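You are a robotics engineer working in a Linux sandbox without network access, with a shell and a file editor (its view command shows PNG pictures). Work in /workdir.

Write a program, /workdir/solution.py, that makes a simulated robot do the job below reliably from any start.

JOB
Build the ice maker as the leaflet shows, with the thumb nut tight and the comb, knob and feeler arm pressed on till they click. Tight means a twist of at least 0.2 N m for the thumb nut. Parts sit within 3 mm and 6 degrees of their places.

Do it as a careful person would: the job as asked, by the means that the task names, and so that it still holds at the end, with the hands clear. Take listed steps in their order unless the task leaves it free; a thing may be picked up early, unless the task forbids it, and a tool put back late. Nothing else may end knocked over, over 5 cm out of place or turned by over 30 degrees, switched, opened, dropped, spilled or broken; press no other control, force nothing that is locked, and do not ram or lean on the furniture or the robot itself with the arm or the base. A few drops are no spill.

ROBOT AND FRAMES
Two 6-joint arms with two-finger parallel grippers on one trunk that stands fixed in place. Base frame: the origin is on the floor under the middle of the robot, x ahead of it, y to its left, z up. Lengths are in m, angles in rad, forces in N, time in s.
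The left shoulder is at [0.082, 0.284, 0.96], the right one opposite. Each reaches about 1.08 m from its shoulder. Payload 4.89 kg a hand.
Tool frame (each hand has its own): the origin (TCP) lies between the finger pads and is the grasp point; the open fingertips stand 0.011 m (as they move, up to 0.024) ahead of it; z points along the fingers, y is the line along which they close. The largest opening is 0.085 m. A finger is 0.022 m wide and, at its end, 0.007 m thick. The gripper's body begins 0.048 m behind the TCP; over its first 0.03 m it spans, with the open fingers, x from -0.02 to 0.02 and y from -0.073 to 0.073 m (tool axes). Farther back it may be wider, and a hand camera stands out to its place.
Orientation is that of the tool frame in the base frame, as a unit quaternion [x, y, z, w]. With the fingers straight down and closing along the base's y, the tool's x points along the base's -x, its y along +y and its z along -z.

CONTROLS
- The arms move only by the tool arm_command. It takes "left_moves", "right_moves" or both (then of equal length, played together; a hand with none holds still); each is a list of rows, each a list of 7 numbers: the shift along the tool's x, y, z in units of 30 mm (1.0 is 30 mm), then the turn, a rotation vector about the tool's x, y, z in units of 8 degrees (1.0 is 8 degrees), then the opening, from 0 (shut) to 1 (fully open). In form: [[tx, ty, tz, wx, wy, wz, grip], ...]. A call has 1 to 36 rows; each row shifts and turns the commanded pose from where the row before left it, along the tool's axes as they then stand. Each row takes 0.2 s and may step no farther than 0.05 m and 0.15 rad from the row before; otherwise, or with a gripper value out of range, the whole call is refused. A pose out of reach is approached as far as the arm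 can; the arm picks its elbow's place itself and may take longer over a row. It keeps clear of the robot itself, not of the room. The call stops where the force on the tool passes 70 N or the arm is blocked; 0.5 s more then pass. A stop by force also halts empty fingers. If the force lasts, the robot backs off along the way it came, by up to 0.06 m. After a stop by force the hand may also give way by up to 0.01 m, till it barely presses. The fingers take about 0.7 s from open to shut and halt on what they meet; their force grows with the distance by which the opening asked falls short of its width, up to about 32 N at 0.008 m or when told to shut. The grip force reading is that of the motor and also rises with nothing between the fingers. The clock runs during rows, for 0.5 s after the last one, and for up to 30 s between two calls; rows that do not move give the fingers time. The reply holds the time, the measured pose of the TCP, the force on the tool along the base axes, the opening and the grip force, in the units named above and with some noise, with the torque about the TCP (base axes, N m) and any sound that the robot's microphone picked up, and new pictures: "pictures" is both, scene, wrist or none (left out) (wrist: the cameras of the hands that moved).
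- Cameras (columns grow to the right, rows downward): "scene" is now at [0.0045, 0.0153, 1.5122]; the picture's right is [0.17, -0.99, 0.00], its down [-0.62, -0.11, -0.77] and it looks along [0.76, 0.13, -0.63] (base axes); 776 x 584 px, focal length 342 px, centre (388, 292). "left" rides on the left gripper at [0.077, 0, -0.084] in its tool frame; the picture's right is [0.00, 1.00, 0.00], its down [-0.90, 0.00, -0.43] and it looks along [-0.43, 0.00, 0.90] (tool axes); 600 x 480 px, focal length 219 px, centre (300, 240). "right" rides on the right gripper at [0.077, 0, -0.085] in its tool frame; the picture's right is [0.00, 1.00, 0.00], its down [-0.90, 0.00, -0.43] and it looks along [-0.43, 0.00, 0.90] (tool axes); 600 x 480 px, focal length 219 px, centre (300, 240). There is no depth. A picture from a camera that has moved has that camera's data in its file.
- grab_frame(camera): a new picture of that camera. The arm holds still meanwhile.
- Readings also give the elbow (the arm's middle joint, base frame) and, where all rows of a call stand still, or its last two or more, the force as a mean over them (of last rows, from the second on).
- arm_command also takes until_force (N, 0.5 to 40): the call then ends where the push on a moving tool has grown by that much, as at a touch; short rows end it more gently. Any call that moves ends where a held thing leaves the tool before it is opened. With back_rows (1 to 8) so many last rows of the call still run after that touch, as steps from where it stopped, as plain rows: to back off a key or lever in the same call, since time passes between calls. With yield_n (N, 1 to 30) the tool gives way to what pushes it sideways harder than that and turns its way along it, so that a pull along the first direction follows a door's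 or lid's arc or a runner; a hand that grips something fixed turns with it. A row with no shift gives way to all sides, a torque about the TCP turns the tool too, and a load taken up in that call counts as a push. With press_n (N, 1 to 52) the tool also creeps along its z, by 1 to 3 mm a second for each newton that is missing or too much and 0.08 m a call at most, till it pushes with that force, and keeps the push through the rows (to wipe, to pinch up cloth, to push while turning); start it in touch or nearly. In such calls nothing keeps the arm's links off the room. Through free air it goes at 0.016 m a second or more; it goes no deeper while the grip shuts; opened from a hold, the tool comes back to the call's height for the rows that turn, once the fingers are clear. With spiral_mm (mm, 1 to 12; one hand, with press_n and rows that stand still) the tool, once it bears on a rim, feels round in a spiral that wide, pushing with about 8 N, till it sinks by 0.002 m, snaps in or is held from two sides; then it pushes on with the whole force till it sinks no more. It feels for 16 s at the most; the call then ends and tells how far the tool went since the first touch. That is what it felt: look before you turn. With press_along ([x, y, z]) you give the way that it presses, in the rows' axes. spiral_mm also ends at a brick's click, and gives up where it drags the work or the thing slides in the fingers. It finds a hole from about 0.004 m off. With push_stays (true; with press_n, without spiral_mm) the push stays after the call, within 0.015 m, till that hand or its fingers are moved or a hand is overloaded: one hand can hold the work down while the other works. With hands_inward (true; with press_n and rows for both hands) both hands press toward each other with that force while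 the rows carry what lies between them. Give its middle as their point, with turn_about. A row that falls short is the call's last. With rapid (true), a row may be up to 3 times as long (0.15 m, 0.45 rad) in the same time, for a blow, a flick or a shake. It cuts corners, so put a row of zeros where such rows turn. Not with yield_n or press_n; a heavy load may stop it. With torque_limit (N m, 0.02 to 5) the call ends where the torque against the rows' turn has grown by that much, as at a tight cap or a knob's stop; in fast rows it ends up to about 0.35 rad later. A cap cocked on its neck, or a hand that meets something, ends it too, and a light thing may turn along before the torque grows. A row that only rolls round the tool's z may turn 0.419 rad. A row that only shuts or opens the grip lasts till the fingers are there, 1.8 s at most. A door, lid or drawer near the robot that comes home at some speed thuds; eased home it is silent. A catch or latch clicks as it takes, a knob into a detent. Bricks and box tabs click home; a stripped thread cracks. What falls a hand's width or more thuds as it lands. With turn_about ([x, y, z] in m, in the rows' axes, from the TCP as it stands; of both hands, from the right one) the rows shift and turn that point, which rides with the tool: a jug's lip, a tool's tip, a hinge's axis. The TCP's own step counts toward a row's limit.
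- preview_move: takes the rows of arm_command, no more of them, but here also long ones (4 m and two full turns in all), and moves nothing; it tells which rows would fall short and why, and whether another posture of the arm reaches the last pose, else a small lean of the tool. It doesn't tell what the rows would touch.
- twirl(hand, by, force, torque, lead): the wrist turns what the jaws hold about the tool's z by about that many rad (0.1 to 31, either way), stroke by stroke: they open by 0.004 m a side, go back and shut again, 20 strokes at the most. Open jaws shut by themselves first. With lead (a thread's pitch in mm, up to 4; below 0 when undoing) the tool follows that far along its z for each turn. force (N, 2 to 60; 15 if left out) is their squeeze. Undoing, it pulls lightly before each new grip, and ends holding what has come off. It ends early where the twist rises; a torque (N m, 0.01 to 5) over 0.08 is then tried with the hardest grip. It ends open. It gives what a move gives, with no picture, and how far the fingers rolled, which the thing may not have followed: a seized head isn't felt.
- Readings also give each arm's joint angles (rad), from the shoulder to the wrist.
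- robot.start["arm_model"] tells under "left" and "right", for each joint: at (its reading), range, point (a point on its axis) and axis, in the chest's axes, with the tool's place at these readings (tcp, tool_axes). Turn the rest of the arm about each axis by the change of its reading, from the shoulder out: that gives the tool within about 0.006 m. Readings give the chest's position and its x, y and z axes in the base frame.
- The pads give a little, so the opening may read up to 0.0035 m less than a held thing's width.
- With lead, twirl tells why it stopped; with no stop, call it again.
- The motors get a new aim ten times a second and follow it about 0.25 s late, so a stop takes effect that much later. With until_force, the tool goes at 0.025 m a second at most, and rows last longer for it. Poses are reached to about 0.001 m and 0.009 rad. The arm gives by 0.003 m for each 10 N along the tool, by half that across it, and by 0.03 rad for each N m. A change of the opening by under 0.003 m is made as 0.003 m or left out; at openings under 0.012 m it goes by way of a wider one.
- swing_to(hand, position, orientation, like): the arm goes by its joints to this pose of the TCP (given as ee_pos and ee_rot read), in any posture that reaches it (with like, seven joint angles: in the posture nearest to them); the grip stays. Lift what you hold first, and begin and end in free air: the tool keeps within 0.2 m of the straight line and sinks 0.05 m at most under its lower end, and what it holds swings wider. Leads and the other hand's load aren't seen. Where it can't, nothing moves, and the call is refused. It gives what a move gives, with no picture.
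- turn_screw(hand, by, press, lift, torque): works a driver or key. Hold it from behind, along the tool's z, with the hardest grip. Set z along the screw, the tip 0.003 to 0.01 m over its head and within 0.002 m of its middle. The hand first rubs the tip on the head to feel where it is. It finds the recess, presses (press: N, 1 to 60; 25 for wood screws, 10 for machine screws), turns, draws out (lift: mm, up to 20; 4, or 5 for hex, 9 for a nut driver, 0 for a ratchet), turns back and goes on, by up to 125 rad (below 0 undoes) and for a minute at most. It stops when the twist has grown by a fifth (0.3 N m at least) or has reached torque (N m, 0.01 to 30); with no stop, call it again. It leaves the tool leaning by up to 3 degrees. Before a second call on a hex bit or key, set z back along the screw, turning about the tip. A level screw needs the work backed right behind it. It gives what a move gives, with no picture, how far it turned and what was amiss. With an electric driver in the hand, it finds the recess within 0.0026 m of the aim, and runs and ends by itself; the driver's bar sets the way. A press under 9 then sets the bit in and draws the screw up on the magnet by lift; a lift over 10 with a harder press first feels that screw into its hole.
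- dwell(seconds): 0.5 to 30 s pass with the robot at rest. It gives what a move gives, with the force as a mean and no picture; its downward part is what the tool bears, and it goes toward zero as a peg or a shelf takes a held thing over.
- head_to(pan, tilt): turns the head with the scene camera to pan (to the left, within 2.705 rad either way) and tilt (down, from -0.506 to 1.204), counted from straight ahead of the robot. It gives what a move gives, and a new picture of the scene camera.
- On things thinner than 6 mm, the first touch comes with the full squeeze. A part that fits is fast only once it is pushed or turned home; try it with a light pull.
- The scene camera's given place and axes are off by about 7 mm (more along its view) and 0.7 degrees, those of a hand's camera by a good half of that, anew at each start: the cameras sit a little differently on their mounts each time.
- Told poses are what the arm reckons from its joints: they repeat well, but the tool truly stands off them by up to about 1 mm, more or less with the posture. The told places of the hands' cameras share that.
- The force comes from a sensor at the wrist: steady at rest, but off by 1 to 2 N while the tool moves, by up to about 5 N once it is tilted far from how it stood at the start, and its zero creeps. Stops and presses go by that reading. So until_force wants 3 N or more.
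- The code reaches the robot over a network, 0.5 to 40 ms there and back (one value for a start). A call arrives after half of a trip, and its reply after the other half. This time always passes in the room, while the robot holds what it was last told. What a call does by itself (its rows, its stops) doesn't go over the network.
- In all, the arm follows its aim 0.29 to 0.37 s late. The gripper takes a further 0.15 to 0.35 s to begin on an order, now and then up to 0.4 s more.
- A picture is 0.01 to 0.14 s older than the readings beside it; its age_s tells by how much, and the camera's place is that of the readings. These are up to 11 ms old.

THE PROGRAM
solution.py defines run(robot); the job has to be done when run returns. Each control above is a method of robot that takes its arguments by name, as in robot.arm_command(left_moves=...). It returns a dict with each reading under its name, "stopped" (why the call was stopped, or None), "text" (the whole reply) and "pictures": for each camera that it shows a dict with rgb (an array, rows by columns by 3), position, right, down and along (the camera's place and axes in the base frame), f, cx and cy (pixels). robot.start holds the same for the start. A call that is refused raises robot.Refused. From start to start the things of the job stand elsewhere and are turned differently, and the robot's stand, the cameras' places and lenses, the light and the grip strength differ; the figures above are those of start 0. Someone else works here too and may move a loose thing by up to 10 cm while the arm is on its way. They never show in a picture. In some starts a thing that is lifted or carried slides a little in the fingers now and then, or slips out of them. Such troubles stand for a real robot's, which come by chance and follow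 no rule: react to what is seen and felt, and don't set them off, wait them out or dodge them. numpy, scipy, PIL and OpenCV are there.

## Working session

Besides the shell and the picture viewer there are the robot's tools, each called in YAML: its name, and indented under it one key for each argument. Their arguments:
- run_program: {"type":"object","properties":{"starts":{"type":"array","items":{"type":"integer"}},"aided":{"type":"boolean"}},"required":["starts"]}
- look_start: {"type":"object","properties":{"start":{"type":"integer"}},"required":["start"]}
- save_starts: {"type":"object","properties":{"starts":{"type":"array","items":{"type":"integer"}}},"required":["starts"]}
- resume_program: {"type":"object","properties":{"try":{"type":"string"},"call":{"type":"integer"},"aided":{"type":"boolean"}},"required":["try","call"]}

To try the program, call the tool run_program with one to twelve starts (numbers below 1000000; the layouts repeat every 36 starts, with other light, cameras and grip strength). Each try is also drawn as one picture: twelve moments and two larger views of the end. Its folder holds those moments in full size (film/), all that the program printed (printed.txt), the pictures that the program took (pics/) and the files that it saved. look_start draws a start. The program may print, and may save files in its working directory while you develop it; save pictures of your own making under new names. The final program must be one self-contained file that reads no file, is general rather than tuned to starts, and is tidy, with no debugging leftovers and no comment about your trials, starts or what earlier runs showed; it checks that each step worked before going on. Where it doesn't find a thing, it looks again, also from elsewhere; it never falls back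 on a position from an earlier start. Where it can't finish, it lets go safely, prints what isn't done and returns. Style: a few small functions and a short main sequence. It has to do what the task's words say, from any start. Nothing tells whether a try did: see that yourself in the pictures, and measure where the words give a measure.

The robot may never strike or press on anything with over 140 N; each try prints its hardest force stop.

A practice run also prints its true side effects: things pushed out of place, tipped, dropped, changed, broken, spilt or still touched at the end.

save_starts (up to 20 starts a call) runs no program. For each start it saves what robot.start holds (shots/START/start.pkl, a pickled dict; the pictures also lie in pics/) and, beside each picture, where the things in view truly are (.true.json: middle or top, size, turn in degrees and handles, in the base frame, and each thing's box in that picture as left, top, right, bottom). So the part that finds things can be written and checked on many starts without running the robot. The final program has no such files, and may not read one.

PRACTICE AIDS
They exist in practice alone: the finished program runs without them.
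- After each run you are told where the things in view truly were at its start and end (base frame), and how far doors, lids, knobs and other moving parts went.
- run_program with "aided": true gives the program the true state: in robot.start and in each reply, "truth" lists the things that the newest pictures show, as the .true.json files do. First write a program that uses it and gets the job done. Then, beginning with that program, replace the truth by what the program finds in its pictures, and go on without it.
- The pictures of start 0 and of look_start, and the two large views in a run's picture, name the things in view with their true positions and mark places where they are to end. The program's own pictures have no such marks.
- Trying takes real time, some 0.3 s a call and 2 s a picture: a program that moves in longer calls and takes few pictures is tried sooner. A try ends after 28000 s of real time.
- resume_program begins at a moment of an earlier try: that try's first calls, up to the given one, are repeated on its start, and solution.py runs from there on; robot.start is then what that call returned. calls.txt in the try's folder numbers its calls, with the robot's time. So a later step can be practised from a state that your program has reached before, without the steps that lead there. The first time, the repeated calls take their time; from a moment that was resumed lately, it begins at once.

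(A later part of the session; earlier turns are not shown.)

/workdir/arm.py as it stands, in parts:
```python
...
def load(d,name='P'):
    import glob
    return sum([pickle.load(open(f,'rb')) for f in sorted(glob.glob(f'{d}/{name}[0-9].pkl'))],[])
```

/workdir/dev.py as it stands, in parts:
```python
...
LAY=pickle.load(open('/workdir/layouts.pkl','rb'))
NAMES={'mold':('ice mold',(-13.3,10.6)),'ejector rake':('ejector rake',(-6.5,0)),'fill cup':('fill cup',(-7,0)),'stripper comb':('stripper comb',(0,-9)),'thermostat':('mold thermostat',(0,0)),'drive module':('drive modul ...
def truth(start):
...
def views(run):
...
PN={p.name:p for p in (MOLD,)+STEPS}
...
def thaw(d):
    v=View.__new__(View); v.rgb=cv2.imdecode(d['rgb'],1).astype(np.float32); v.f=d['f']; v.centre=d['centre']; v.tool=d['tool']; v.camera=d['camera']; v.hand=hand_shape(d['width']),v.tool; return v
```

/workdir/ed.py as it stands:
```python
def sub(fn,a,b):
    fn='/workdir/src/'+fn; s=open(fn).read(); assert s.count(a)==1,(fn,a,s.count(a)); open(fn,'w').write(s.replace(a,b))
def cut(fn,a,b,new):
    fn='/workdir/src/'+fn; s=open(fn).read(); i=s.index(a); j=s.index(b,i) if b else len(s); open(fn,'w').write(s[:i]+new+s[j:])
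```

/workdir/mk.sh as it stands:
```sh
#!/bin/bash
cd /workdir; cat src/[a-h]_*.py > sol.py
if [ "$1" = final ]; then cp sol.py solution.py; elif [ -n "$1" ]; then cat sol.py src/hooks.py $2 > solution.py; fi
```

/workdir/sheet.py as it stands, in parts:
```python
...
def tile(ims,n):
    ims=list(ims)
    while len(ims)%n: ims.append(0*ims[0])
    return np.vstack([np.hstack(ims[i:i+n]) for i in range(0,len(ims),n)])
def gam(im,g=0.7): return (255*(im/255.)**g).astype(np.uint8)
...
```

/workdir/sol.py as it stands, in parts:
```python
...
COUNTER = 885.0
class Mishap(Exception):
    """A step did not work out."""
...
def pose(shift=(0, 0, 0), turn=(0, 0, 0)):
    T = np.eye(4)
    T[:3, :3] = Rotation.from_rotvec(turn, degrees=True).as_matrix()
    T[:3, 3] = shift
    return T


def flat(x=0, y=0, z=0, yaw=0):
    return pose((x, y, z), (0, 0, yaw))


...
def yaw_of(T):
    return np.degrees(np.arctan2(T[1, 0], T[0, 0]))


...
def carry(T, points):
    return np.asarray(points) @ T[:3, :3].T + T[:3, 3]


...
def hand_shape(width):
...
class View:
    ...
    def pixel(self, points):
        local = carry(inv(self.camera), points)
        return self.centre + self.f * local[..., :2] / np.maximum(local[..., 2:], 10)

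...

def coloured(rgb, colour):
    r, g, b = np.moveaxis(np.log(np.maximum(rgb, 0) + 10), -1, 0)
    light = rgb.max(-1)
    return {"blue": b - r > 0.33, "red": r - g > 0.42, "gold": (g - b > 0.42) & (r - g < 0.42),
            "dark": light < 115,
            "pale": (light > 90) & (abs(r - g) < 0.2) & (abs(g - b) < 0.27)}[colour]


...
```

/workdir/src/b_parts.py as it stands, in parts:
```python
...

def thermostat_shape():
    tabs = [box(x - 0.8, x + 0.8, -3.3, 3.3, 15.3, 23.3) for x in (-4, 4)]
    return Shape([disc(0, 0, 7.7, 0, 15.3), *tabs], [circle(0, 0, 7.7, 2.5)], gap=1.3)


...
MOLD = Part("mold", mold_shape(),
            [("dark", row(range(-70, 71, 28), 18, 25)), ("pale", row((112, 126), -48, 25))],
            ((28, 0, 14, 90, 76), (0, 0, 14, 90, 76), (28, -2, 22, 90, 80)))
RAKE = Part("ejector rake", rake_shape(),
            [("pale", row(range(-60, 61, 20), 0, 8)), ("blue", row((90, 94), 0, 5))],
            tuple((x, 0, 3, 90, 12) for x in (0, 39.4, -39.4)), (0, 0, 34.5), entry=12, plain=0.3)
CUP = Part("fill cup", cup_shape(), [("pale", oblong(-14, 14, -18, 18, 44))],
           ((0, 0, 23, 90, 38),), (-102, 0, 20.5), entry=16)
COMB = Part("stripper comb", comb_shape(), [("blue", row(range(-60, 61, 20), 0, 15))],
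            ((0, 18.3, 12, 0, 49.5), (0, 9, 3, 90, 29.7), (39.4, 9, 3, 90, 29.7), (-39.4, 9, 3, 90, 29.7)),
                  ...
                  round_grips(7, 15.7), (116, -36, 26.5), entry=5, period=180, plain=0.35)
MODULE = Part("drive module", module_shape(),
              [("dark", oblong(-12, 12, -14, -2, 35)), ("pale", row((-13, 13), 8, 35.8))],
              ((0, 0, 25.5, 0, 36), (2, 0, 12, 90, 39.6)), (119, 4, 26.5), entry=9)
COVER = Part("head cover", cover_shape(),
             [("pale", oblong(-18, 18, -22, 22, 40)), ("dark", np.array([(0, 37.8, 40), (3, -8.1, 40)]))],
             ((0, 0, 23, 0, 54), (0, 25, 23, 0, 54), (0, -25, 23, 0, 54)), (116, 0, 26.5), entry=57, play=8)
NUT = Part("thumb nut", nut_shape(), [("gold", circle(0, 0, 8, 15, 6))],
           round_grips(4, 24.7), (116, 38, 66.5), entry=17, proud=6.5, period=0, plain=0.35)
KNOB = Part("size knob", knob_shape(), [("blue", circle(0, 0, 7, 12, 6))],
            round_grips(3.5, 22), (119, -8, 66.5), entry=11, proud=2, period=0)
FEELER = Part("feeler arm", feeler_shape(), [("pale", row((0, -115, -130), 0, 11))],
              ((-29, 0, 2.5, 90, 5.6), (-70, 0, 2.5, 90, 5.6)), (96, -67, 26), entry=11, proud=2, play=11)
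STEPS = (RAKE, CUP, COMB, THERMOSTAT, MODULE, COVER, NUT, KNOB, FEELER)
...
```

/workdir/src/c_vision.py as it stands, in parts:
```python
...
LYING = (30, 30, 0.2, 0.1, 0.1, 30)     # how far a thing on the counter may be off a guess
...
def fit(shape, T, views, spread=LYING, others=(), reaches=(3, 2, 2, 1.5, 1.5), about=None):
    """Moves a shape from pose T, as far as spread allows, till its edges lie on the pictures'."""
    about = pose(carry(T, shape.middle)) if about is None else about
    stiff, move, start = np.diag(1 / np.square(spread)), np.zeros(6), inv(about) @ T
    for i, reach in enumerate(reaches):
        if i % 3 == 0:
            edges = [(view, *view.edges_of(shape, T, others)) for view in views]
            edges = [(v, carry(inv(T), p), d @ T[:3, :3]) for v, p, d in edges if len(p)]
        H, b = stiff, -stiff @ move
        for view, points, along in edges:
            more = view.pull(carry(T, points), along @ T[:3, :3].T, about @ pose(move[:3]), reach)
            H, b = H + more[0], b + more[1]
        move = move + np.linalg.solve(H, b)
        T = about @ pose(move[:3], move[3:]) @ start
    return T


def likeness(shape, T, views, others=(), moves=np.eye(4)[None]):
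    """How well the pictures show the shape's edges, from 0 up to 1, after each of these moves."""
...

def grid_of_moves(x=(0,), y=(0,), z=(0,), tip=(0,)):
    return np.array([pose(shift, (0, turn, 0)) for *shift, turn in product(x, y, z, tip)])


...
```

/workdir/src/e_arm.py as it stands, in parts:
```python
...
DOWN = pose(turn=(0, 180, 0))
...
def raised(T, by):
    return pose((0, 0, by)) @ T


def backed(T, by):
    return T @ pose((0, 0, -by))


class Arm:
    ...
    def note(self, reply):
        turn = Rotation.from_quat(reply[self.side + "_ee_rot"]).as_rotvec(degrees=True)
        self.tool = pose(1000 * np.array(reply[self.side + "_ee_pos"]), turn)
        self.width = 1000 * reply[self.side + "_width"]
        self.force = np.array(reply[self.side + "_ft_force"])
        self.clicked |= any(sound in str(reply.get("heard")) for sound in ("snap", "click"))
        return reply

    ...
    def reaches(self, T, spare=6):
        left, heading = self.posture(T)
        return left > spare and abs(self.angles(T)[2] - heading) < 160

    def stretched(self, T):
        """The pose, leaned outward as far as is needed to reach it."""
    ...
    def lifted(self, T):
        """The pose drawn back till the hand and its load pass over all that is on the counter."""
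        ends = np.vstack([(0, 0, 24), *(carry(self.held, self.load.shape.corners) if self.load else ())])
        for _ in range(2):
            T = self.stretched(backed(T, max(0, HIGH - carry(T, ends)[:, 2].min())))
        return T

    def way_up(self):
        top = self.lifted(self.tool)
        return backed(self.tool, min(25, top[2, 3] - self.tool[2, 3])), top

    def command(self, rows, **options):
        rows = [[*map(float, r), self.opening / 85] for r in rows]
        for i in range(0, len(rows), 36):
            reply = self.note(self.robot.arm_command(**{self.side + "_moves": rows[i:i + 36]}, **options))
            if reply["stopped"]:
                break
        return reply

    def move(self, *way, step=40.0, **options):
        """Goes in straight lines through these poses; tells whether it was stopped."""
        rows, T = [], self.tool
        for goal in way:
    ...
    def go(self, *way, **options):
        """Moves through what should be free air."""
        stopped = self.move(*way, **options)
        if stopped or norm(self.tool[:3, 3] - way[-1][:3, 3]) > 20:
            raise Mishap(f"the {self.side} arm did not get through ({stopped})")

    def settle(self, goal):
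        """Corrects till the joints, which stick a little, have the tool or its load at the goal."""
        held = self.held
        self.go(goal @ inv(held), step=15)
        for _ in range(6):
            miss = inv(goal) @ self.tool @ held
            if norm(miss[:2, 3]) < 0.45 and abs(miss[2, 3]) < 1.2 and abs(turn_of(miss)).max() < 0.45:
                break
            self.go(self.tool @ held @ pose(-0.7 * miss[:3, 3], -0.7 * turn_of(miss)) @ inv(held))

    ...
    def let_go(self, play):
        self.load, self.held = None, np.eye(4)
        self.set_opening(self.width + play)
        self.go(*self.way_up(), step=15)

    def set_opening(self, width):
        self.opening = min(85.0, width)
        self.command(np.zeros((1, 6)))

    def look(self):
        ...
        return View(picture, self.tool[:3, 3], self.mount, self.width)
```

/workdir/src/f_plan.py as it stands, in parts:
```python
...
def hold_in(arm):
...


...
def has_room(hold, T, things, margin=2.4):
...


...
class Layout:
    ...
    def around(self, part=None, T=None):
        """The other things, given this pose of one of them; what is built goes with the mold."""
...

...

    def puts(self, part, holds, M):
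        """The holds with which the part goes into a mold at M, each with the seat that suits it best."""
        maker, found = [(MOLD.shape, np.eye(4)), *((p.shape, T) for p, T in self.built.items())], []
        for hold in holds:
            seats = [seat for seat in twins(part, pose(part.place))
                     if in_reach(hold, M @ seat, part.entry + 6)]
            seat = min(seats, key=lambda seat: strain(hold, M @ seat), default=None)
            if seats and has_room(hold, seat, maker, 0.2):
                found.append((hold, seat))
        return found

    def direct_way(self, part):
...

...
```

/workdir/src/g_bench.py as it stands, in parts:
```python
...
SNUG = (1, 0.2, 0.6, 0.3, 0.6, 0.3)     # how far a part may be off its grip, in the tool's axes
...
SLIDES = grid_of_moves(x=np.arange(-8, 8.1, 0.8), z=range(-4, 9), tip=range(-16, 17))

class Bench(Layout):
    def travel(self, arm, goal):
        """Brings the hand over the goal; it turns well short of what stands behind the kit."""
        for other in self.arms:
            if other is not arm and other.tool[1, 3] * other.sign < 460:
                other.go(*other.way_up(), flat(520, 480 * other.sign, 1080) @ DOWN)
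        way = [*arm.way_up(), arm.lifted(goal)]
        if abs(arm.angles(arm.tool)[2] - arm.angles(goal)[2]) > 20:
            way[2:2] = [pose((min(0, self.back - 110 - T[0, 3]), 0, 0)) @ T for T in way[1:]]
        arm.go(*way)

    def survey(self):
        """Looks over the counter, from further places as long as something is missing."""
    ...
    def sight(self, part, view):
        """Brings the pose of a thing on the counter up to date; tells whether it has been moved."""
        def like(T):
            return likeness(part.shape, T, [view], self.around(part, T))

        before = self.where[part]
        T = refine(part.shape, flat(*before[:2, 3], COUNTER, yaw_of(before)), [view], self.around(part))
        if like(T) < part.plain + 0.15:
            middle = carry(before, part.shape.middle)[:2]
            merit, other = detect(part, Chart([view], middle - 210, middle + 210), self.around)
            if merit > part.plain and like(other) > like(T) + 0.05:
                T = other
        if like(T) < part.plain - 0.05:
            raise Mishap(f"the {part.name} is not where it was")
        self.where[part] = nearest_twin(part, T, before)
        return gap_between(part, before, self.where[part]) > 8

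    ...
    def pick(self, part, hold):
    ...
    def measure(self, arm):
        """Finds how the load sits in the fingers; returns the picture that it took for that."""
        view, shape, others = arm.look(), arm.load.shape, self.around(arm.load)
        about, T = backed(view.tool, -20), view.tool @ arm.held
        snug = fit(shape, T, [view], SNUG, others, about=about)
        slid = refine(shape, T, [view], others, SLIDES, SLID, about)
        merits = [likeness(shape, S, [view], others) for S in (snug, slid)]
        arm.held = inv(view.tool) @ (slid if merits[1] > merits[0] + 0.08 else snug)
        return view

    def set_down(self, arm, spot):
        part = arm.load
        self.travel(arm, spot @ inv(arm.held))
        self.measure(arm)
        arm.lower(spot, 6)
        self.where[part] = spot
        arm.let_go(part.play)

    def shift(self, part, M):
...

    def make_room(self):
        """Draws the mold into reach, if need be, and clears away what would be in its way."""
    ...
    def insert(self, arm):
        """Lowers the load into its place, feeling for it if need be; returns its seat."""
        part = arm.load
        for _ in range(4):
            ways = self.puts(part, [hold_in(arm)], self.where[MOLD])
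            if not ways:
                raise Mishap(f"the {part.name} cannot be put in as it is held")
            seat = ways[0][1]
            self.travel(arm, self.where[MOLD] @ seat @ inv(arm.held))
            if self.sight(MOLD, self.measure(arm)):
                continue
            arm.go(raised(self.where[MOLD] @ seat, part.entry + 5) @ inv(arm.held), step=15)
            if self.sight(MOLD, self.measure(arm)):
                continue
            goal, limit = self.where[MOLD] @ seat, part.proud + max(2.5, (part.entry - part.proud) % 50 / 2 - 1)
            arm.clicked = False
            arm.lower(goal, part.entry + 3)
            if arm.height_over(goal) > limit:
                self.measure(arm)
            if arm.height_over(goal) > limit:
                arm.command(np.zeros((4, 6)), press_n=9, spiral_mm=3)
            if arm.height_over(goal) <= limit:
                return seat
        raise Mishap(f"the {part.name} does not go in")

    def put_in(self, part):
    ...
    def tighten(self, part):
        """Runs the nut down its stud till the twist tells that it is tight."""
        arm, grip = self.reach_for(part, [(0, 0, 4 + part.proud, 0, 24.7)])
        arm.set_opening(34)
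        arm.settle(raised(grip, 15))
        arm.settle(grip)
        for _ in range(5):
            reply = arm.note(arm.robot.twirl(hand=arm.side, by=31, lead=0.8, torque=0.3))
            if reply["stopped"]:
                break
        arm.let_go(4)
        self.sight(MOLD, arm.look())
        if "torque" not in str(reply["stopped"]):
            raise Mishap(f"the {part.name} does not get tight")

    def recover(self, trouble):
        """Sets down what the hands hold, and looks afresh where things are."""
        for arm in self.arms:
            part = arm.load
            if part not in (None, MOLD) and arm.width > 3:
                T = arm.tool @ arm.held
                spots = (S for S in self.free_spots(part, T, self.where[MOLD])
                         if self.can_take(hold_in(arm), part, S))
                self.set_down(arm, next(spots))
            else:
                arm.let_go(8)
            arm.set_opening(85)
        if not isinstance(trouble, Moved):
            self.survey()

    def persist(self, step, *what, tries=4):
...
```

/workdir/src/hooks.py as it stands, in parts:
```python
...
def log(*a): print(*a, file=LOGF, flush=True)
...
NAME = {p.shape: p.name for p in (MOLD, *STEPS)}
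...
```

```bash
cd /workdir; python - <<'E'
from ed import *
# vision: moves with a cost
cut('c_vision.py','def grid_of_moves','def coloured' if 0 else None,'''def grid_of_moves(x=(0,), y=(0,), z=(0,), tip=(0,), yaw=(0,)):
    return np.array([pose(move[:3], (0, *move[3:])) for move in product(x, y, z, tip, yaw)])


NUDGES = grid_of_moves(x=range(-5, 6), y=range(-5, 6))


def refine(shape, T, views, others=(), moves=NUDGES, spread=LYING, about=None, doubts=0):
    """Tries all these moves, so as not to take one edge for another, and fits the best."""
    about = pose(carry(T, shape.middle)) if about is None else about
    moves = about @ moves @ inv(about)
    move = moves[(likeness(shape, T, views, others, moves) - doubts).argmax()]
    return fit(shape, move @ T, views, spread, others, about=about)
''')
sub('e_arm.py','''            if reply["stopped"]:
                break
        return reply
''','''            if reply["stopped"]:
                break
        if self.load and (self.width < 3 or "left the tool" in str(reply["stopped"])):
            part, self.load, self.held = self.load, None, np.eye(4)
            raise Mishap(f"the {part.name} has slipped out of the fingers")
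        return reply
''')
cut('e_arm.py','        stopped = self.move(*way, **options)','    def settle','''        for way in (way, way[-1:]):
            stopped = self.move(*way, **options)
            if stopped:
                break
            if norm(self.tool[:3, 3] - way[-1][:3, 3]) < 8:
                return
        raise Mishap(f"the {self.side} arm did not get through ({stopped})")

''')
sub('f_plan.py','def puts(self, part, holds, M):','def puts(self, part, holds, M, margin=0.2):')
sub('f_plan.py','has_room(hold, seat, maker, 0.2)','has_room(hold, seat, maker, margin)')
cut('g_bench.py','SLID = ','\n\nclass Bench','''SLIDES = grid_of_moves(x=np.arange(-8, 8.1, 0.8), z=range(-4, 10), tip=range(-16, 17))
PIVOTS = grid_of_moves(yaw=np.arange(-25, 25, 0.5))
''')
cut('g_bench.py','        view, shape, others = arm.look()','    def set_down','''        view, part = arm.look(), arm.load
        x, z, tip = SLIDES[:, 0, 3], SLIDES[:, 2, 3], SLIDES[:, 0, 2]
        doubts = 0.035 * abs(x) + np.maximum(0.012 * z, -0.035 * z) + (0.7 if part.period == 360 else 1.7) * abs(tip)
        arm.held = inv(view.tool) @ refine(part.shape, view.tool @ arm.held, [view], self.around(part),
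                                           SLIDES, SNUG, backed(view.tool, -20), doubts)
        return view

''')
sub('g_bench.py','[hold_in(arm)], self.where[MOLD])','[hold_in(arm)], self.where[MOLD], -1.5)')
sub('g_bench.py','if like(T) < part.plain - 0.05:','if like(T) < part.plain + 0.05:')
sub('g_bench.py','if like(T) < part.plain + 0.15:','if like(T) < part.plain + 0.17:')
cut('g_bench.py','        for _ in range(5):\n            reply','    def recover','''        for _ in range(5):
            if arm.note(arm.robot.twirl(hand=arm.side, by=31, lead=0.8, torque=0.3))["stopped"]:
                break
        arm.set_opening(0)
        tight = "torque" in str(arm.command([(0, 0, 0, 0, 0, 0.25)] * 15, torque_limit=0.25)["stopped"])
        arm.let_go(12)
        view, M = arm.look(), self.where[MOLD]
        self.where[MOLD] = refine(MOLD.shape, M, [view], self.around(MOLD), PIVOTS, about=M @ pose(part.place))
        self.sight(MOLD, view)
        if not tight:
            raise Mishap(f"the {part.name} does not get tight")

''')
E
cat > x2.py <<'E'
# drop survey: let each part fall once and record how it lies
import zlib
TN={'ejector rake':('ejector rake',(-6.5,0)),'fill cup':('fill cup',(-7,0)),'stripper comb':('stripper comb',(0,-9)),'thermostat':('mold thermostat',(0,0)),'drive module':('drive module',(4.5,0)),'head cover':('head cover',(0,0)),'thumb nut':('thumb nut',(0,0)),'size knob':('size knob',(0,0)),'feeler arm':('feeler arm',(66,0))}
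def thing(r,name):
    t=r['truth']; t=t['things'] if isinstance(t,dict) else t
    return next((x for x in t if x['name']==name),None)
def drop_moving(arm,goal,rng):
    rows=[]; cmd=arm.command
    arm.command=lambda r,**k:(rows.extend(r),{'stopped':None})[1]
    arm.move(goal); del arm.command
    k=int(rng.integers(len(rows))); w=arm.width
    rows=[[*map(float,r),0 if i<k else (w+4)/85] for i,r in enumerate(rows)][:36]
    arm.note(arm.robot.arm_command(**{arm.side+'_moves':rows}))
def run(robot):
    b=Bench([Arm(robot,s) for s in ('left','right')]); b.survey(); rng=np.random.default_rng(zlib.crc32(robot.start['pictures']['left']['rgb'].tobytes())); rec=[]
    for part in STEPS:
      try:
        def get():
            b.make_room()
            if not b.direct_way(part): b.shift(part,b.where[MOLD])
            h,seat=b.direct_way(part); b.pick(part,h); return h.arm,seat
        arm,seat=b.persist(get); stage=rng.choice(['move','high','low'],p=[.4,.35,.25]); goal=b.where[MOLD]@seat
        arm.go(*arm.way_up())
        if stage=='move': drop_moving(arm,arm.lifted(goal@inv(arm.held)),rng)
        else:
            b.travel(arm,goal@inv(arm.held))
            if stage=='low': b.sight(MOLD,b.measure(arm)); goal=b.where[MOLD]@seat; arm.go(raised(goal,part.entry+5)@inv(arm.held),step=15)
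        arm.load,arm.held=None,np.eye(4); arm.set_opening(arm.width+4); arm.go(*arm.way_up()); arm.set_opening(85)
        arm.go(raised(arm.tool,30) if arm.reaches(raised(arm.tool,30)) else arm.tool)
        t=thing(arm.command(np.zeros((1,6)),pictures='both'),TN[part.name][0])
        if t is None: log('DROP',part.name,stage,'unseen'); continue
        c=1000*np.array(t['centre']); n0=NV[0]
        for dx,dy,yaw in ((40,0,0),(-10,40,50),(-10,-40,-50)):
            b.travel(arm,arm.stretched(flat(min(c[0]+dx,b.back-60),c[1]+dy,COUNTER+150,yaw)@DOWN)); arm.look(); t=thing(LAST[0],t['name']) or t
        T=flat(*c[:2],1000*t['foot_top_z'][0],t['yaw'])@flat(*TN[part.name][1]); rel=inv(goal)@T
        log('DROP',part.name,stage,'tilt',t['tilt'],'foot',round(T[2,3]-COUNTER),'vs seat',rel[:3,3].round(),round(yaw_of(rel)),'views',n0)
        rec.append(dict(part=part.name,stage=stage,views=n0,truth=t,others=[(NAME[s],S) for s,S in b.around(part)],seat=goal)); pickle.dump(rec,open('drops.pkl','wb'))
        if t['tilt']<4 and norm(rel[:2,3])<3 and rel[2,3]<part.proud+3: b.built[part]=seat
        elif t['tilt']<3 and T[2,3]<COUNTER+2: b.where[part]=T; b.put_in(part)
      except Mishap as e:
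        log('DROP',part.name,'mishap',e)
        for a in b.arms: a.let_go(10)
E
./mk.sh dev x2.py; python -c "import solution"
```

```text
(no output)
```

run_program:
  starts: [14,15,16,17,18,19]
  aided: true

```text
start 14: the program ran to its end; ended at 402 s after 239 calls; force stops 0; side effects: none; picture: runs/021_start14/film.png
truly, at the start (base frame, m): ejector rake middle [0.67, 0.43, 0.9], turned 141.0 degrees; fill cup middle [0.651, 0.225, 0.908], turned -44.0 degrees; mold thermostat middle [0.869, 0.235, 0.893], turned 107.0 degrees; drive module middle [0.773, -0.095, 0.91], turned -122.0 degrees; head cover middle [0.772, -0.222, 0.905], turned -119.0 degrees; stripper comb middle [0.673, 0.324, 0.893], turned 4.0 degrees; thumb nut middle [0.836, -0.046, 0.893], turned -119.0 degrees; size knob middle [0.678, -0.053, 0.892], turned 68.0 degrees; feeler arm middle [0.622, 0.068, 0.894], turned 131.0 degrees; ice mold middle [0.774, 0.12, 0.926], turned -90.0 degrees
truly, at the end (base frame, m): ejector rake middle [0.695, 0.36, 0.9], turned 171.0 degrees; fill cup middle [0.785, 0.227, 0.934], turned -90.0 degrees; mold thermostat middle [0.796, 0.105, 0.905], turned -176.0 degrees; head cover middle [0.785, 0.019, 0.931], turned -90.0 degrees; stripper comb middle [0.678, 0.256, 0.893], turned 1.0 degrees; thumb nut middle [0.823, 0.019, 0.966], turned -57.0 degrees; size knob middle [0.777, 0.015, 0.96], turned 78.0 degrees; feeler arm middle [0.719, 0.105, 0.917], turned -90.0 degrees; ice mold middle [0.774, 0.12, 0.926], turned -90.0 degrees; leaflet middle [1.025, 0.131, 1.018], turned -84.0 degrees; start relay middle [0.943, -0.552, 1.025], turned -90.0 degrees; door switch middle [0.939, -0.554, 0.966],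 turned -89.0 degrees
truly, parts that move: relay drawer slides from 0 (shut) to 110 (open) mm: 0 at the start, 0 to 0 on the way, 0 at the end; door switch drawer slides from 0 (shut) to 110 (open) mm: 0 at the start, 0 to 0 on the way, 0 at the end; union drawer slides from 0 (shut) to 110 (open) mm: 0 at the start, 0 to 0 on the way, 0 at the end; overload drawer slides from 0 (shut) to 110 (open) mm: -0 at the start, -0 to -0 on the way, -0 at the end
Trouble: the fill cup has been moved.

start 15: the program ran to its end; ended at 408 s after 235 calls; force stops 0; side effects: im cup on the floor; picture: runs/021_start15/film.png
truly, at the start (base frame, m): ejector rake middle [0.742, 0.022, 0.9], turned -107.0 degrees; fill cup middle [0.718, -0.123, 0.908], turned -29.0 degrees; drive module middle [0.854, -0.348, 0.91], turned 3.0 degrees; head cover middle [0.869, -0.472, 0.905], turned -119.0 degrees; stripper comb middle [0.766, 0.253, 0.893], turned -91.0 degrees; thumb nut middle [0.779, -0.351, 0.893], turned 11.0 degrees; size knob middle [0.725, -0.364, 0.892], turned -177.0 degrees; feeler arm middle [0.723, -0.238, 0.894], turned -125.0 degrees
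truly, at the end (base frame, m): 
truly, parts that move: sandwich press switch turns from -7 (shut) to 7 (open) degrees: -7 at the start, -7 to -7 on the way, -7 at the end; sandwich press plate turns from 0 (shut) to 100 (open) degrees: -0 at the start, -0 to -0 on the way, -0 at the end

start 16: the program ran to its end; ended at 600 s after 335 calls; force stops 0; side effects: none; picture: runs/021_start16/film.png
truly, at the start (base frame, m): ejector rake middle [0.705, 0.286, 0.9], turned 176.0 degrees; fill cup middle [0.685, 0.205, 0.908], turned 136.0 degrees; mold thermostat middle [0.772, 0.338, 0.893], turned 27.0 degrees; drive module middle [0.668, -0.123, 0.91], turned 105.0 degrees; head cover middle [0.808, -0.291, 0.905], turned -116.0 degrees; stripper comb middle [0.888, 0.264, 0.893], turned 165.0 degrees; thumb nut middle [0.778, -0.104, 0.893], turned -94.0 degrees; size knob middle [0.896, -0.156, 0.892], turned 121.0 degrees; feeler arm middle [0.709, 0.02, 0.894], turned -104.0 degrees
truly, at the end (base frame, m): ejector rake middle [0.796, 0.069, 0.934], turned -90.0 degrees; fill cup middle [0.796, 0.171, 0.928], turned -90.0 degrees; drive module middle [0.8, -0.039, 0.936], turned -90.0 degrees; head cover middle [0.797, -0.04, 0.931], turned -89.0 degrees; stripper comb middle [0.782, 0.074, 0.926], turned -90.0 degrees; thumb nut middle [0.834, -0.04, 0.966], turned -164.0 degrees; size knob middle [0.982, -0.056, 0.897], turned 144.0 degrees; feeler arm middle [0.729, 0.046, 0.917], turned -90.0 degrees; ice mold middle [0.785, 0.061, 0.926], turned -90.0 degrees; leaflet middle [1.089, 0.06, 1.018], turned -90.0 degrees; bread roll middle [0.92, 0.51, 0.908]
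truly, parts that move: sandwich press switch turns from -7 (shut) to 7 (open) degrees: -7 at the start, -7 to -7 on the way, -7 at the end; relay drawer slides from 0 (shut) to 110 (open) mm: 0 at the start, 0 to 0 on the way, 0 at the end; door switch drawer slides from 0 (shut) to 110 (open) mm: 0 at the start, 0 to 0 on the way, 0 at the end; union drawer slides from 0 (shut) to 110 (open) mm: 0 at the start, 0 to 0 on the way, 0 at the end; overload drawer slides from 0 (shut) to 110 (open) mm: -0 at the start, -0 to -0 on the way, -0 at the end; o-ring drawer slides from 0 (shut) to 110 (open) mm: 0 at the start, 0 to 0 on the way, 0 at the end
Trouble: the feeler arm has been moved.

start 17: the program ran to its end; ended at 429 s after 254 calls; force stops 0; side effects: none; picture: runs/021_start17/film.png
truly, at the start (base frame, m): ejector rake middle [0.69, 0.284, 0.9], turned -87.0 degrees; fill cup middle [0.823, 0.182, 0.908], turned -102.0 degrees; mold thermostat middle [0.732, 0.184, 0.893], turned -65.0 degrees; drive module middle [0.802, -0.264, 0.91], turned -84.0 degrees; head cover middle [0.773, -0.378, 0.905], turned -74.0 degrees; stripper comb middle [0.642, 0.221, 0.893], turned -85.0 degrees; thumb nut middle [0.746, -0.268, 0.893], turned -99.0 degrees; size knob middle [0.702, -0.229, 0.892], turned -80.0 degrees; feeler arm middle [0.677, -0.139, 0.894], turned -39.0 degrees
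truly, at the end (base frame, m): ejector rake middle [0.759, 0.082, 0.891], turned -89.0 degrees; fill cup middle [0.816, 0.08, 0.928], turned -90.0 degrees; mold thermostat middle [0.778, -0.129, 0.921], turned -105.0 degrees; head cover middle [0.816, -0.13, 0.931], turned -90.0 degrees; stripper comb middle [0.789, -0.015, 0.923], turned -90.0 degrees; thumb nut middle [0.894, -0.218, 0.896], turned -125.0 degrees; size knob middle [0.807, -0.133, 0.96], turned -86.0 degrees; feeler arm middle [0.742, -0.045, 0.914], turned -88.0 degrees; ice mold middle [0.804, -0.029, 0.926], turned -90.0 degrees; leaflet middle [1.032, -0.076, 1.018], turned -97.0 degrees; bread roll middle [0.92, 0.41, 0.908]
truly, parts that move: sandwich press switch turns from -7 (shut) to 7 (open) degrees: -7 at the start, -7 to -7 on the way, -7 at the end; relay drawer slides from 0 (shut) to 110 (open) mm: 0 at the start, 0 to 0 on the way, 0 at the end; door switch drawer slides from 0 (shut) to 110 (open) mm: 0 at the start, 0 to 0 on the way, 0 at the end; union drawer slides from 0 (shut) to 110 (open) mm: 0 at the start, 0 to 0 on the way, 0 at the end

start 18: the program ran to its end; ended at 594 s after 324 calls; force stops 0; side effects: none; picture: runs/021_start18/film.png
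truly, at the start (base frame, m): ejector rake middle [0.678, 0.068, 0.9], turned 69.0 degrees; fill cup middle [0.852, 0.173, 0.908], turned -21.0 degrees; mold thermostat middle [0.924, 0.198, 0.893], turned -74.0 degrees; drive module middle [0.782, -0.273, 0.91], turned 106.0 degrees; head cover middle [0.68, -0.417, 0.905], turned -125.0 degrees; stripper comb middle [0.832, 0.35, 0.893], turned -87.0 degrees; thumb nut middle [0.87, -0.304, 0.893], turned -22.0 degrees; size knob middle [0.693, -0.223, 0.892], turned -165.0 degrees; feeler arm middle [0.691, -0.108, 0.894], turned -54.0 degrees; ice mold middle [0.824, -0.079, 0.926], turned -90.0 degrees
truly, at the end (base frame, m): ejector rake middle [0.835, -0.071, 0.934], turned -90.0 degrees; fill cup middle [0.868, 0.308, 0.913], turned -82.0 degrees; mold thermostat middle [0.799, -0.181, 0.919], turned -82.0 degrees; drive module middle [0.839, -0.179, 0.936], turned -91.0 degrees; head cover middle [0.835, -0.18, 0.931], turned -89.0 degrees; stripper comb middle [0.831, -0.063, 0.923], turned -90.0 degrees; thumb nut middle [0.859, -0.354, 0.896], turned -140.0 degrees; size knob middle [0.829, -0.241, 0.896], turned -38.0 degrees; feeler arm middle [0.768, -0.095, 0.917], turned -90.0 degrees; ice mold middle [0.824, -0.079, 0.926], turned -90.0 degrees; leaflet middle [1.068, -0.082, 1.018], turned -105.0 degrees; bread roll middle [1.0, 0.24, 0.908]; bread roll middle [0.92, 0.36, 0.908]
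truly, parts that move: sandwich press plate turns from 0 (shut) to 100 (open) degrees: -0 at the start, -0 to -0 on the way, -0 at the end; sandwich press switch turns from -7 (shut) to 7 (open) degrees: -7 at the start, -7 to -7 on the way, -7 at the end; relay drawer slides from 0 (shut) to 110 (open) mm: 0 at the start, 0 to 0 on the way, 0 at the end; door switch drawer slides from 0 (shut) to 110 (open) mm: 0 at the start, 0 to 0 on the way, 0 at the end; union drawer slides from 0 (shut) to 110 (open) mm: 0 at the start, 0 to 0 on the way, 0 at the end

start 19: the program crashed; ended at 400 s after 206 calls; force stops 0; side effects: none; picture: runs/021_start19/film.png
truly, at the start (base frame, m): ejector rake middle [0.754, 0.311, 0.9], turned 174.0 degrees; fill cup middle [0.882, 0.245, 0.908], turned -23.0 degrees; mold thermostat middle [0.722, 0.142, 0.893], turned -173.0 degrees; drive module middle [0.777, -0.146, 0.91], turned 22.0 degrees; head cover middle [0.831, -0.243, 0.905], turned -57.0 degrees; stripper comb middle [0.719, 0.479, 0.893], turned 144.0 degrees; thumb nut middle [0.904, -0.141, 0.893], turned 2.0 degrees; size knob middle [0.664, -0.141, 0.892], turned 80.0 degrees; feeler arm middle [0.674, 0.008, 0.894], turned -119.0 degrees
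truly, at the end (base frame, m): ejector rake middle [0.802, 0.07, 0.92], turned -83.0 degrees; fill cup middle [0.901, 0.082, 0.904], turned 113.0 degrees; mold thermostat middle [0.713, -0.106, 0.893], turned 154.0 degrees; drive module middle [0.878, -0.121, 0.907], turned 127.0 degrees; head cover middle [0.875, -0.303, 0.905], turned 124.0 degrees; stripper comb middle [0.791, 0.057, 0.918], turned -84.0 degrees; thumb nut middle [0.905, -0.142, 0.893], turned 2.0 degrees; size knob middle [0.664, -0.141, 0.892], turned 80.0 degrees; feeler arm middle [0.673, 0.008, 0.894], turned -119.0 degrees; ice mold middle [0.794, 0.042, 0.926], turned -90.0 degrees; leaflet middle [1.064, 0.065, 1.018], turned -84.0 degrees; bread roll middle [0.92, 0.51, 0.908]
truly, parts that move: sandwich press switch turns from -7 (shut) to 7 (open) degrees: -7 at the start, -7 to -7 on the way, -7 at the end; relay drawer slides from 0 (shut) to 110 (open) mm: 0 at the start, 0 to 0 on the way, 0 at the end; door switch drawer slides from 0 (shut) to 110 (open) mm: 0 at the start, 0 to 0 on the way, 0 at the end; union drawer slides from 0 (shut) to 110 (open) mm: 0 at the start, 0 to 0 on the way, 0 at the end; overload drawer slides from 0 (shut) to 110 (open) mm: -0 at the start, -0 to -0 on the way, -0 at the end; o-ring drawer slides from 0 (shut) to 110 (open) mm: 0 at the start, 0 to 0 on the way, 0 at the end; fuse drawer slides from 0 (shut) to 110 (open) mm: -0 at the start, -0 to -0 on the way, -0 at the end; lamp drawer slides from 0 (shut) to 110 (open) mm: -0 at the start, -0 to -0 on the way, -0 at the end
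Trouble: the right arm did not get through (None).
Traceback (most recent call last):
  File "solution.py", line 1196, in run
    arm,seat=b.persist(get); stage=rng.choice(['move','high','low'],p=[.4,.35,.25]); goal=b.where[MOLD]@seat
             ~~~~~~~~~^^^^^
  File "solution.py", line 1099, in persist
    return step(*what)
  File "solution.py", line 1193, in get
    b.make_room()
    ~~~~~~~~~~~^^
  File "solution.py", line 977, in make_room
    M = self.mold_spot()
  File "solution.py", line 852, in mold_spot
    M, todo = self.where[MOLD], [part for part in STEPS if part not in self.built]
              ~~~~~~~~~~^^^^^^
KeyError: Part(name='mold', shape=<<run_path>.Shape object at 0x7ff07bd91400>, tints=[('dark', array([[-70.,  18.,  25.],
       [-42.,  18.,  25.],
       [-14.,  18.,  25.],
       [ 14.,  18.,  25.],
       [ 42.,  18.,  25.],
       [ 70.,  18.,  25.]])), ('pale', array([[112., -48.,  25.],
       [126., -48.,  25.]]))], grips=((28, 0, 14, 90, 76), (0, 0, 14, 90, 76), (28, -2, 22, 90, 80)), place=(0, 0, 0), entry=0.0, proud=0.0, play=12.0, period=360, plain=0.45)
```

```bash
cd /workdir; grep -h DROP runs/021*/log.txt | sort -s -k2,3 | cut -c6-150
```

```text
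drive module high tilt 0 foot 26 vs seat [ 1. -1. -0.] 0 views 32
drive module low unseen
drive module move tilt 0 foot 0 vs seat [   8. -141.  -26.] -23 views 44
drive module high tilt 0 foot 26 vs seat [-0. -1. -1.] 0 views 39
drive module low tilt 0 foot 26 vs seat [-0. -1. -0.] 0 views 53
drive module move tilt 90 foot 0 vs seat [ 43.  67. -26.] -141 views 33
ejector rake move tilt 0 foot 0 vs seat [-224.  -84.  -35.] -99 views 10
ejector rake mishap there is no way to bring the ejector rake to hand
ejector rake high tilt 0 foot 34 vs seat [-0. -0. -1.] 0 views 13
ejector rake low tilt 0 foot 34 vs seat [-0. -0. -0.] 0 views 23
ejector rake move tilt 90 foot 0 vs seat [-103.  -75.  -34.] 5 views 10
ejector rake move tilt 0 foot 0 vs seat [-110. -139.  -35.] 138 views 10
ejector rake move tilt 60 foot 23 vs seat [-27. -16. -11.] -9 views 13
feeler arm low tilt 7 foot 14 vs seat [  1.   0. -12.] 0 views 56
feeler arm mishap the mold is not where it was
feeler arm move tilt 0 foot 0 vs seat [ -3. -48. -26.] -19 views 71
feeler arm low tilt 38 foot 2 vs seat [  0.  -5. -24.] 2 views 60
feeler arm move tilt 0 foot 0 vs seat [ 10. -25. -26.] 25 views 73
fill cup high tilt 33 foot 18 vs seat [ 2. -0. -2.] 0 views 17
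fill cup mishap the right arm did not get through (None)
fill cup high tilt 0 foot 20 vs seat [ 0.  0. -1.] 0 views 28
fill cup low tilt 0 foot 20 vs seat [ 0.  0. -0.] 0 views 16
fill cup move tilt 39 foot -3 vs seat [-278.   31.  -24.] 10 views 20
fill cup high tilt 90 foot 0 vs seat [ 83.  99. -20.] -157 views 18
head cover high tilt 0 foot 26 vs seat [ 0. -1. -0.] 0 views 37
head cover low unseen
head cover high tilt 0 foot 26 vs seat [-0.  0. -0.] 1 views 54
head cover high tilt 0 foot 26 vs seat [ 0. -0. -1.] -1 views 44
head cover move tilt 0 foot 26 vs seat [ 0. -1. -0.] 0 views 58
head cover move tilt 180 foot 0 vs seat [244.  71. -25.] -146 views 38
size knob high tilt 0 foot 68 vs seat [-1. -1.  2.] 48 views 50
size knob low unseen
size knob move tilt 29 foot -2 vs seat [193. -13. -69.] 144 views 65
size knob high tilt 0 foot 68 vs seat [-1.  1.  1.] -116 views 54
size knob move tilt 87 foot -1 vs seat [-28. -50. -67.] -68 views 68
stripper comb move tilt 180 foot 0 vs seat [-112.  -71.  -29.] 91 views 22
stripper comb move tilt 90 foot 0 vs seat [ -7. -46. -29.] 22 views 23
stripper comb high tilt 99 foot 26 vs seat [ 2. 12. -3.] 0 views 33
stripper comb low tilt 0 foot 29 vs seat [ 1. -0.  1.] 0 views 22
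stripper comb high tilt 14 foot 26 vs seat [-2. 23. -3.] 0 views 28
stripper comb high tilt 38 foot 14 vs seat [  1.  13. -14.] 6 views 23
thermostat high unseen
thermostat low tilt 33 foot 25 vs seat [ 1.  1. -1.] 7 views 39
thermostat low tilt 61 foot 24 vs seat [ 1.  1. -3.] 175 views 31
thermostat move tilt 90 foot 9 vs seat [ 86. -46. -17.] 94 views 27
thermostat move tilt 0 foot 0 vs seat [323.  34. -27.] -160 views 36
thermostat move tilt 90 foot -1 vs seat [-47.  56. -27.] 64 views 28
thumb nut high tilt 0 foot 72 vs seat [-1.  0.  6.] -117 views 45
thumb nut low unseen
thumb nut low tilt 0 foot 72 vs seat [-0. -1.  5.] -104 views 60
thumb nut move tilt 45 foot -7 vs seat [ 40. -87. -74.] -125 views 49
thumb nut move tilt 50 foot -8 vs seat [ -15. -173.  -74.] -140 views 63
thumb nut mishap the mold is not to be seen
```

```bash
cd /workdir; ./lg 021_start15 140 | head -42; grep -B5 -m1 "fill cup mishap" runs/021_start15/log.txt | cut -c1-170; grep -B5 -m1 "==recover" runs/021_start19/log.txt | cut -c1-170
```

```text
==survey 0
 detect mold 0.75 [ 884.79 -114.98  884.7    -0.19    0.13  -90.03]
 detect ejector rake 0.55 [ 744.06   28.52  884.94   -0.09    0.04 -107.3 ]
 detect stripper comb 0.86 [756.31 253.27 884.74   0.05  -0.06 -91.17]
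 detect drive module 0.69 [ 858.36 -347.76  884.79   -0.02   -0.05    2.87]
 detect thermostat 0.42 [959.14 152.86 884.78  -0.01  -0.01  62.77]
 detect head cover 0.86 [ 868.78 -472.77  885.29    0.01   -0.02 -119.43]
 detect feeler arm 0.75 [ 684.4  -291.85  885.67    0.     -0.06 -125.34]
 detect fill cup 0.72 [ 711.2  -120.08  884.94   -0.05    0.    -29.24]
 detect thumb nut 0.9 [ 778.36 -350.92  885.07   -0.01    0.    -11.99]
 detect size knob 0.88 [ 724.83 -364.7   885.15   -0.01   -0.     -0.72]
==pick 14 mold ('right', 0, array([  28.  ,   -0.  ,   28.17, -180.  ,    0.  ,    0.  ]))
 sight mold 0.76 d [0.14 0.28 0.54 0.2  0.01 0.02] [ 885.08 -115.12  885.24   -0.03   -0.02  -90.01]
 sight mold 0.81 d [-0.02  0.1  -0.22 -0.02 -0.01 -0.03] [ 885.18 -115.11  885.01   -0.05   -0.01  -90.05]
 sight mold 0.78 d [-0.79  0.2   2.34 -0.08  0.06  0.08] [ 845.18 -144.95  885.21   -0.01   -0.02  -89.6 ]
==pick 26 ejector rake ('right', 0, array([   0. ,   -0. ,   26.8, -180. ,    0. ,    0. ]))
 detect ejector rake 0.41 [ 744.49   28.05  885.09    0.01    0.   -107.27]
 sight ejector rake 0.41 d [0.32 0.55 0.11 0.07 0.05 0.03] [ 744.48   28.05  885.06    0.01    0.01 -107.27]
 sight ejector rake 0.58 d [-0.12  0.04  0.13  0.    0.01  0.04] [ 744.55   28.16  885.18    0.02    0.01 -107.23]
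DROP ejector rake high tilt 0 foot 34 vs seat [-0. -0. -1.] 0 views 13
==pick 46 fill cup ('right', 0, array([ -0.  ,   0.  ,  45.37,   0.  , 180.  ,  -0.  ]))
 sight fill cup 0.81 d [-0.02  0.17  0.1   0.05 -0.   -0.18] [ 711.26 -119.92  885.03   -0.     -0.01  -29.43]
 sight fill cup 0.76 d [ 0.04 -0.12  0.03 -0.   -0.02  0.07] [ 711.23 -120.05  885.07   -0.01   -0.03  -29.35]
DROP fill cup mishap the right arm did not get through (None)
==shift 66 stripper comb [ 845.18 -144.95  885.21   -0.01   -0.02  -89.6 ]
==pick 66 stripper comb ('left', 160, array([   0.  ,   25.39,   34.56,  116.4 , -116.4 ,   20.53]))
 sight stripper comb 0.87 d [ 0.12 -0.08  0.29 -0.08  0.    0.03] [756.23 253.15 885.03  -0.02   0.01 -91.14]
 sight stripper comb 0.92 d [-0.16  0.12 -0.12  0.03  0.01 -0.06] [756.35 253.31 884.91   0.02  -0.   -91.2 ]
==set_down 74 left [767.66 115.37 885.     0.     0.    58.83]
 held stripper comb 0.88 d [-0.12 -0.04  0.16  0.04  0.19  0.32] [736.15 133.96 985.07  -0.2   -0.02  58.36]
 lowered stripper comb -0.1 [-0.26  0.29 -0.1   0.21  0.05  0.02]
==pick 83 stripper comb ('right', 0, array([  -0.  ,   18.3 ,   32.73, -127.28,  127.28,    0.  ]))
 sight stripper comb 0.71 d [-0.27  0.17  0.    0.   -0.    0.02] [767.37 115.22 885.     0.     0.    58.85]
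 sight stripper comb 0.85 d [-0.07  0.14  0.12 -0.01  0.01 -0.04] [767.22 115.23 885.12  -0.     0.    58.82]
DROP stripper comb move tilt 90 foot 0 vs seat [ -7. -46. -29.] 22 views 23
==shift 104 thermostat [ 845.18 -144.95  885.21   -0.01   -0.02  -89.6 ]
==pick 104 thermostat ('left', 80, array([ -2.06,   3.58,  31.98,  85.59, 148.25,  -7.49]))
 sight thermostat 0.52 d [0.1  0.04 0.22 0.01 0.01 2.38] [959.15 152.96 885.    -0.01   0.    65.15]
 sight thermostat 0.54 d [ 0.38 -0.8  -0.01  0.   -0.    0.33] [960.04 152.97 885.    -0.     0.    65.48]
==set_down 118 left [800.    60.   885.     0.     0.    62.77]
 held thermostat 0.39 d [ 0.21 -0.02  0.08  0.01  0.21 -0.01] [781.87  60.12 985.18   0.05   0.24  62.55]
 lowered thermostat -0.11 [-0.66 -0.14 -0.11  0.27 -0.25 -0.32]
    58 r 121.6 [ 844.6  -42.8 1030.8] [  1.6  -3.3 -89.6] w85.3/0 F [-0.3  0.1  0.4] T [-0.04, -0.05, -0.01]  
    59 r 122.5 [ 844.6  -42.8 1030.8] [  1.6  -3.3 -89.6] w85.3/0 F [-0.8  0.   0.6] T [-0.02, -0.1, -0.02]  
    60 r 123.3 [ 844.6  -42.8 1030.8] [  1.6  -3.3 -89.6] w85.3/0 F [0.  0.  0.2] T [-0.02, 0.0, -0.01]  
    61 r 129.0 [ 222.1  518.7 1032.4] [ 47.6  -1.7 -16.7] w85.3/0 F [-1.7 -1.6 -0.3] T [0.21, -0.18, -0.2]  
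    62 r 129.8 [ 222.6  518.5 1032.4] [ 47.6  -1.7 -16.7] w85.3/0 F [-2.  -1.3 -0.6] T [0.21, -0.2, -0.23]  
DROP fill cup mishap the right arm did not get through (None)
    165 r 310.1 [ 904.6 -142.4 1010.3] [ 2.2 -5.6  3.6] w84.7/0 F [-0.3  0.8 -0.3] T [-0.1, -0.04, -0.02]  
  view 41
 sight thumb nut 0.84 d [ 1.   -0.35  0.14  0.    0.    0.  ] [ 904.74 -142.83  885.     -0.      0.      3.62]
    166 r 311.8 [ 904.1 -140.3  942.2] [ 1.  -0.4  3.4] w38.0/5 F [-0.3  5.3 21.3] T [0.56, 0.24, -0.09]  
    167 r 312.7 [ 904.4 -141.2  942.3] [ 0.9 -0.1  3.8] w39.1/10 F [ 1.7  8.9 38.3] T [1.01, 0.44, -0.2]  
==recover 167 Mishap('the right arm did not get through (None)')
```

View /workdir/runs/021_start15/film.png

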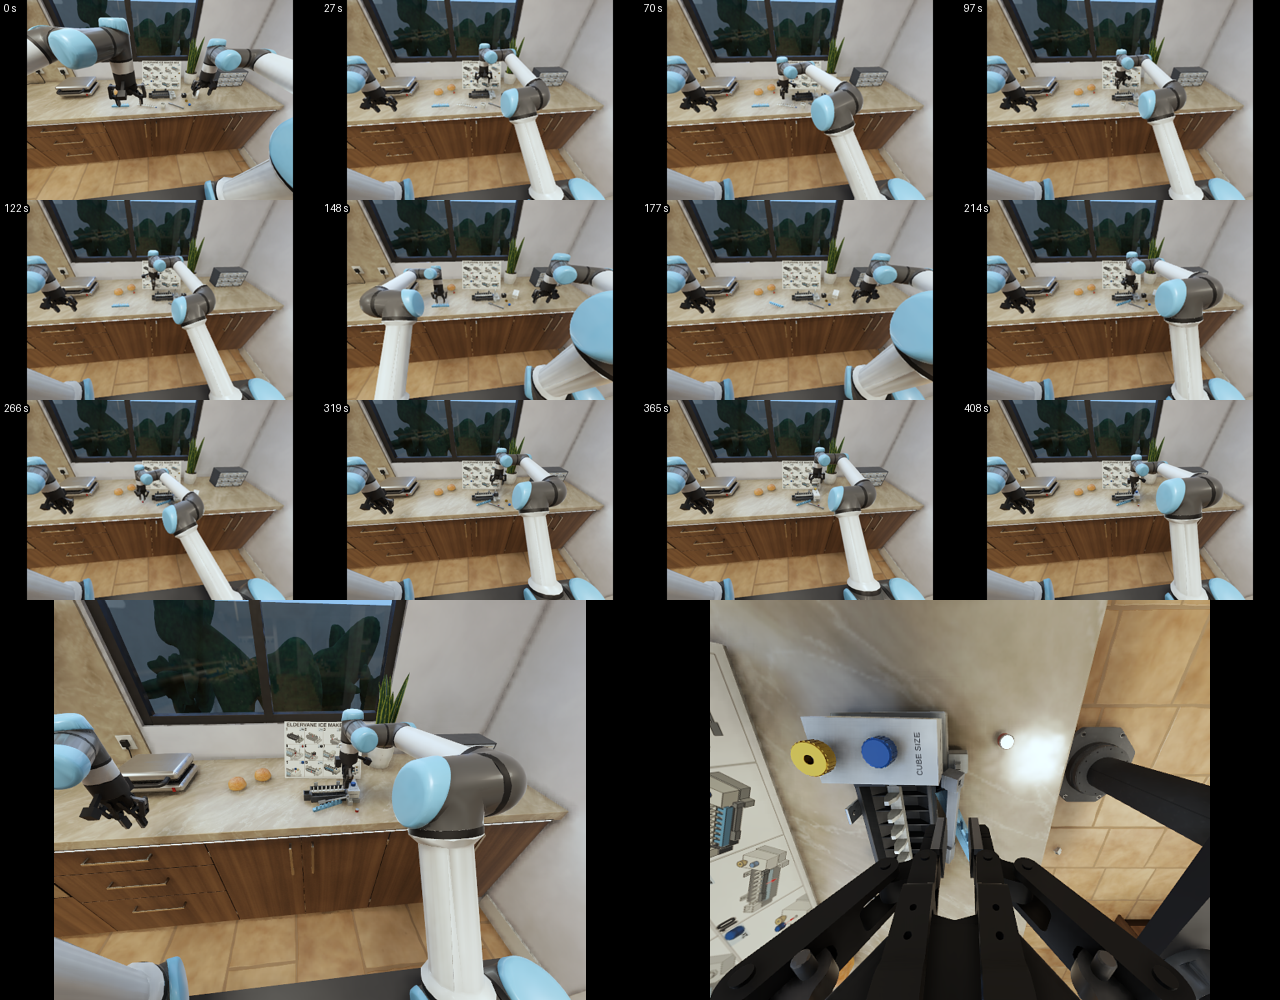

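```bash
cd /workdir; cat >> dev.py <<'E'
def freeze(v): return dict(rgb=cv2.imencode('.png',v.rgb.astype(np.uint8))[1],f=v.f,centre=v.centre,tool=v.tool,camera=v.camera,width=[k for k in range(86) if hand_shape(k) is v.hand[0]][0])
def crop(v,c,half,size=300):
    uv=v.pixel(np.array(c,float)); h=half*v.f/carry(inv(v.camera),c)[2]; s=size/2/h
    return gam(cv2.warpAffine(v.rgb.astype(np.uint8)[...,::-1],np.array([[s,0,size/2-s*uv[0]],[0,s,size/2-s*uv[1]]]),(size,size),flags=cv2.INTER_CUBIC))[::-1,::-1].copy()
E
cat > t1.py <<'E'
from dev import *
D=[]
for d in sorted(glob.glob('runs/021*')):
    V=views(d[5:])
    for r in pickle.load(open(d+'/drops.pkl','rb')):
        r['views']=[freeze(v) for v in V[r['views']:r['views']+3]]; r['run']=d[5:]; D.append(r)
pickle.dump(D,open('data/drops.pkl','wb')); ims=[]
for i,r in enumerate(D):
    if r['truth']['tilt']>4:
        p=PN[r['part']]; im=crop(thaw(r['views'][0]),1000*np.array(r['truth']['centre']),np.ptp(p.shape.corners,axis=0).max()*.5+14,256)
        cv2.putText(im,'%d t%d'%(i,r['truth']['tilt']),(3,18),0,.6,(0,255,255),2); ims.append(im)
cv2.imwrite('v/a.jpg',tile(ims,6)); print(len(D))
E
python t1.py
```

```text
44
```

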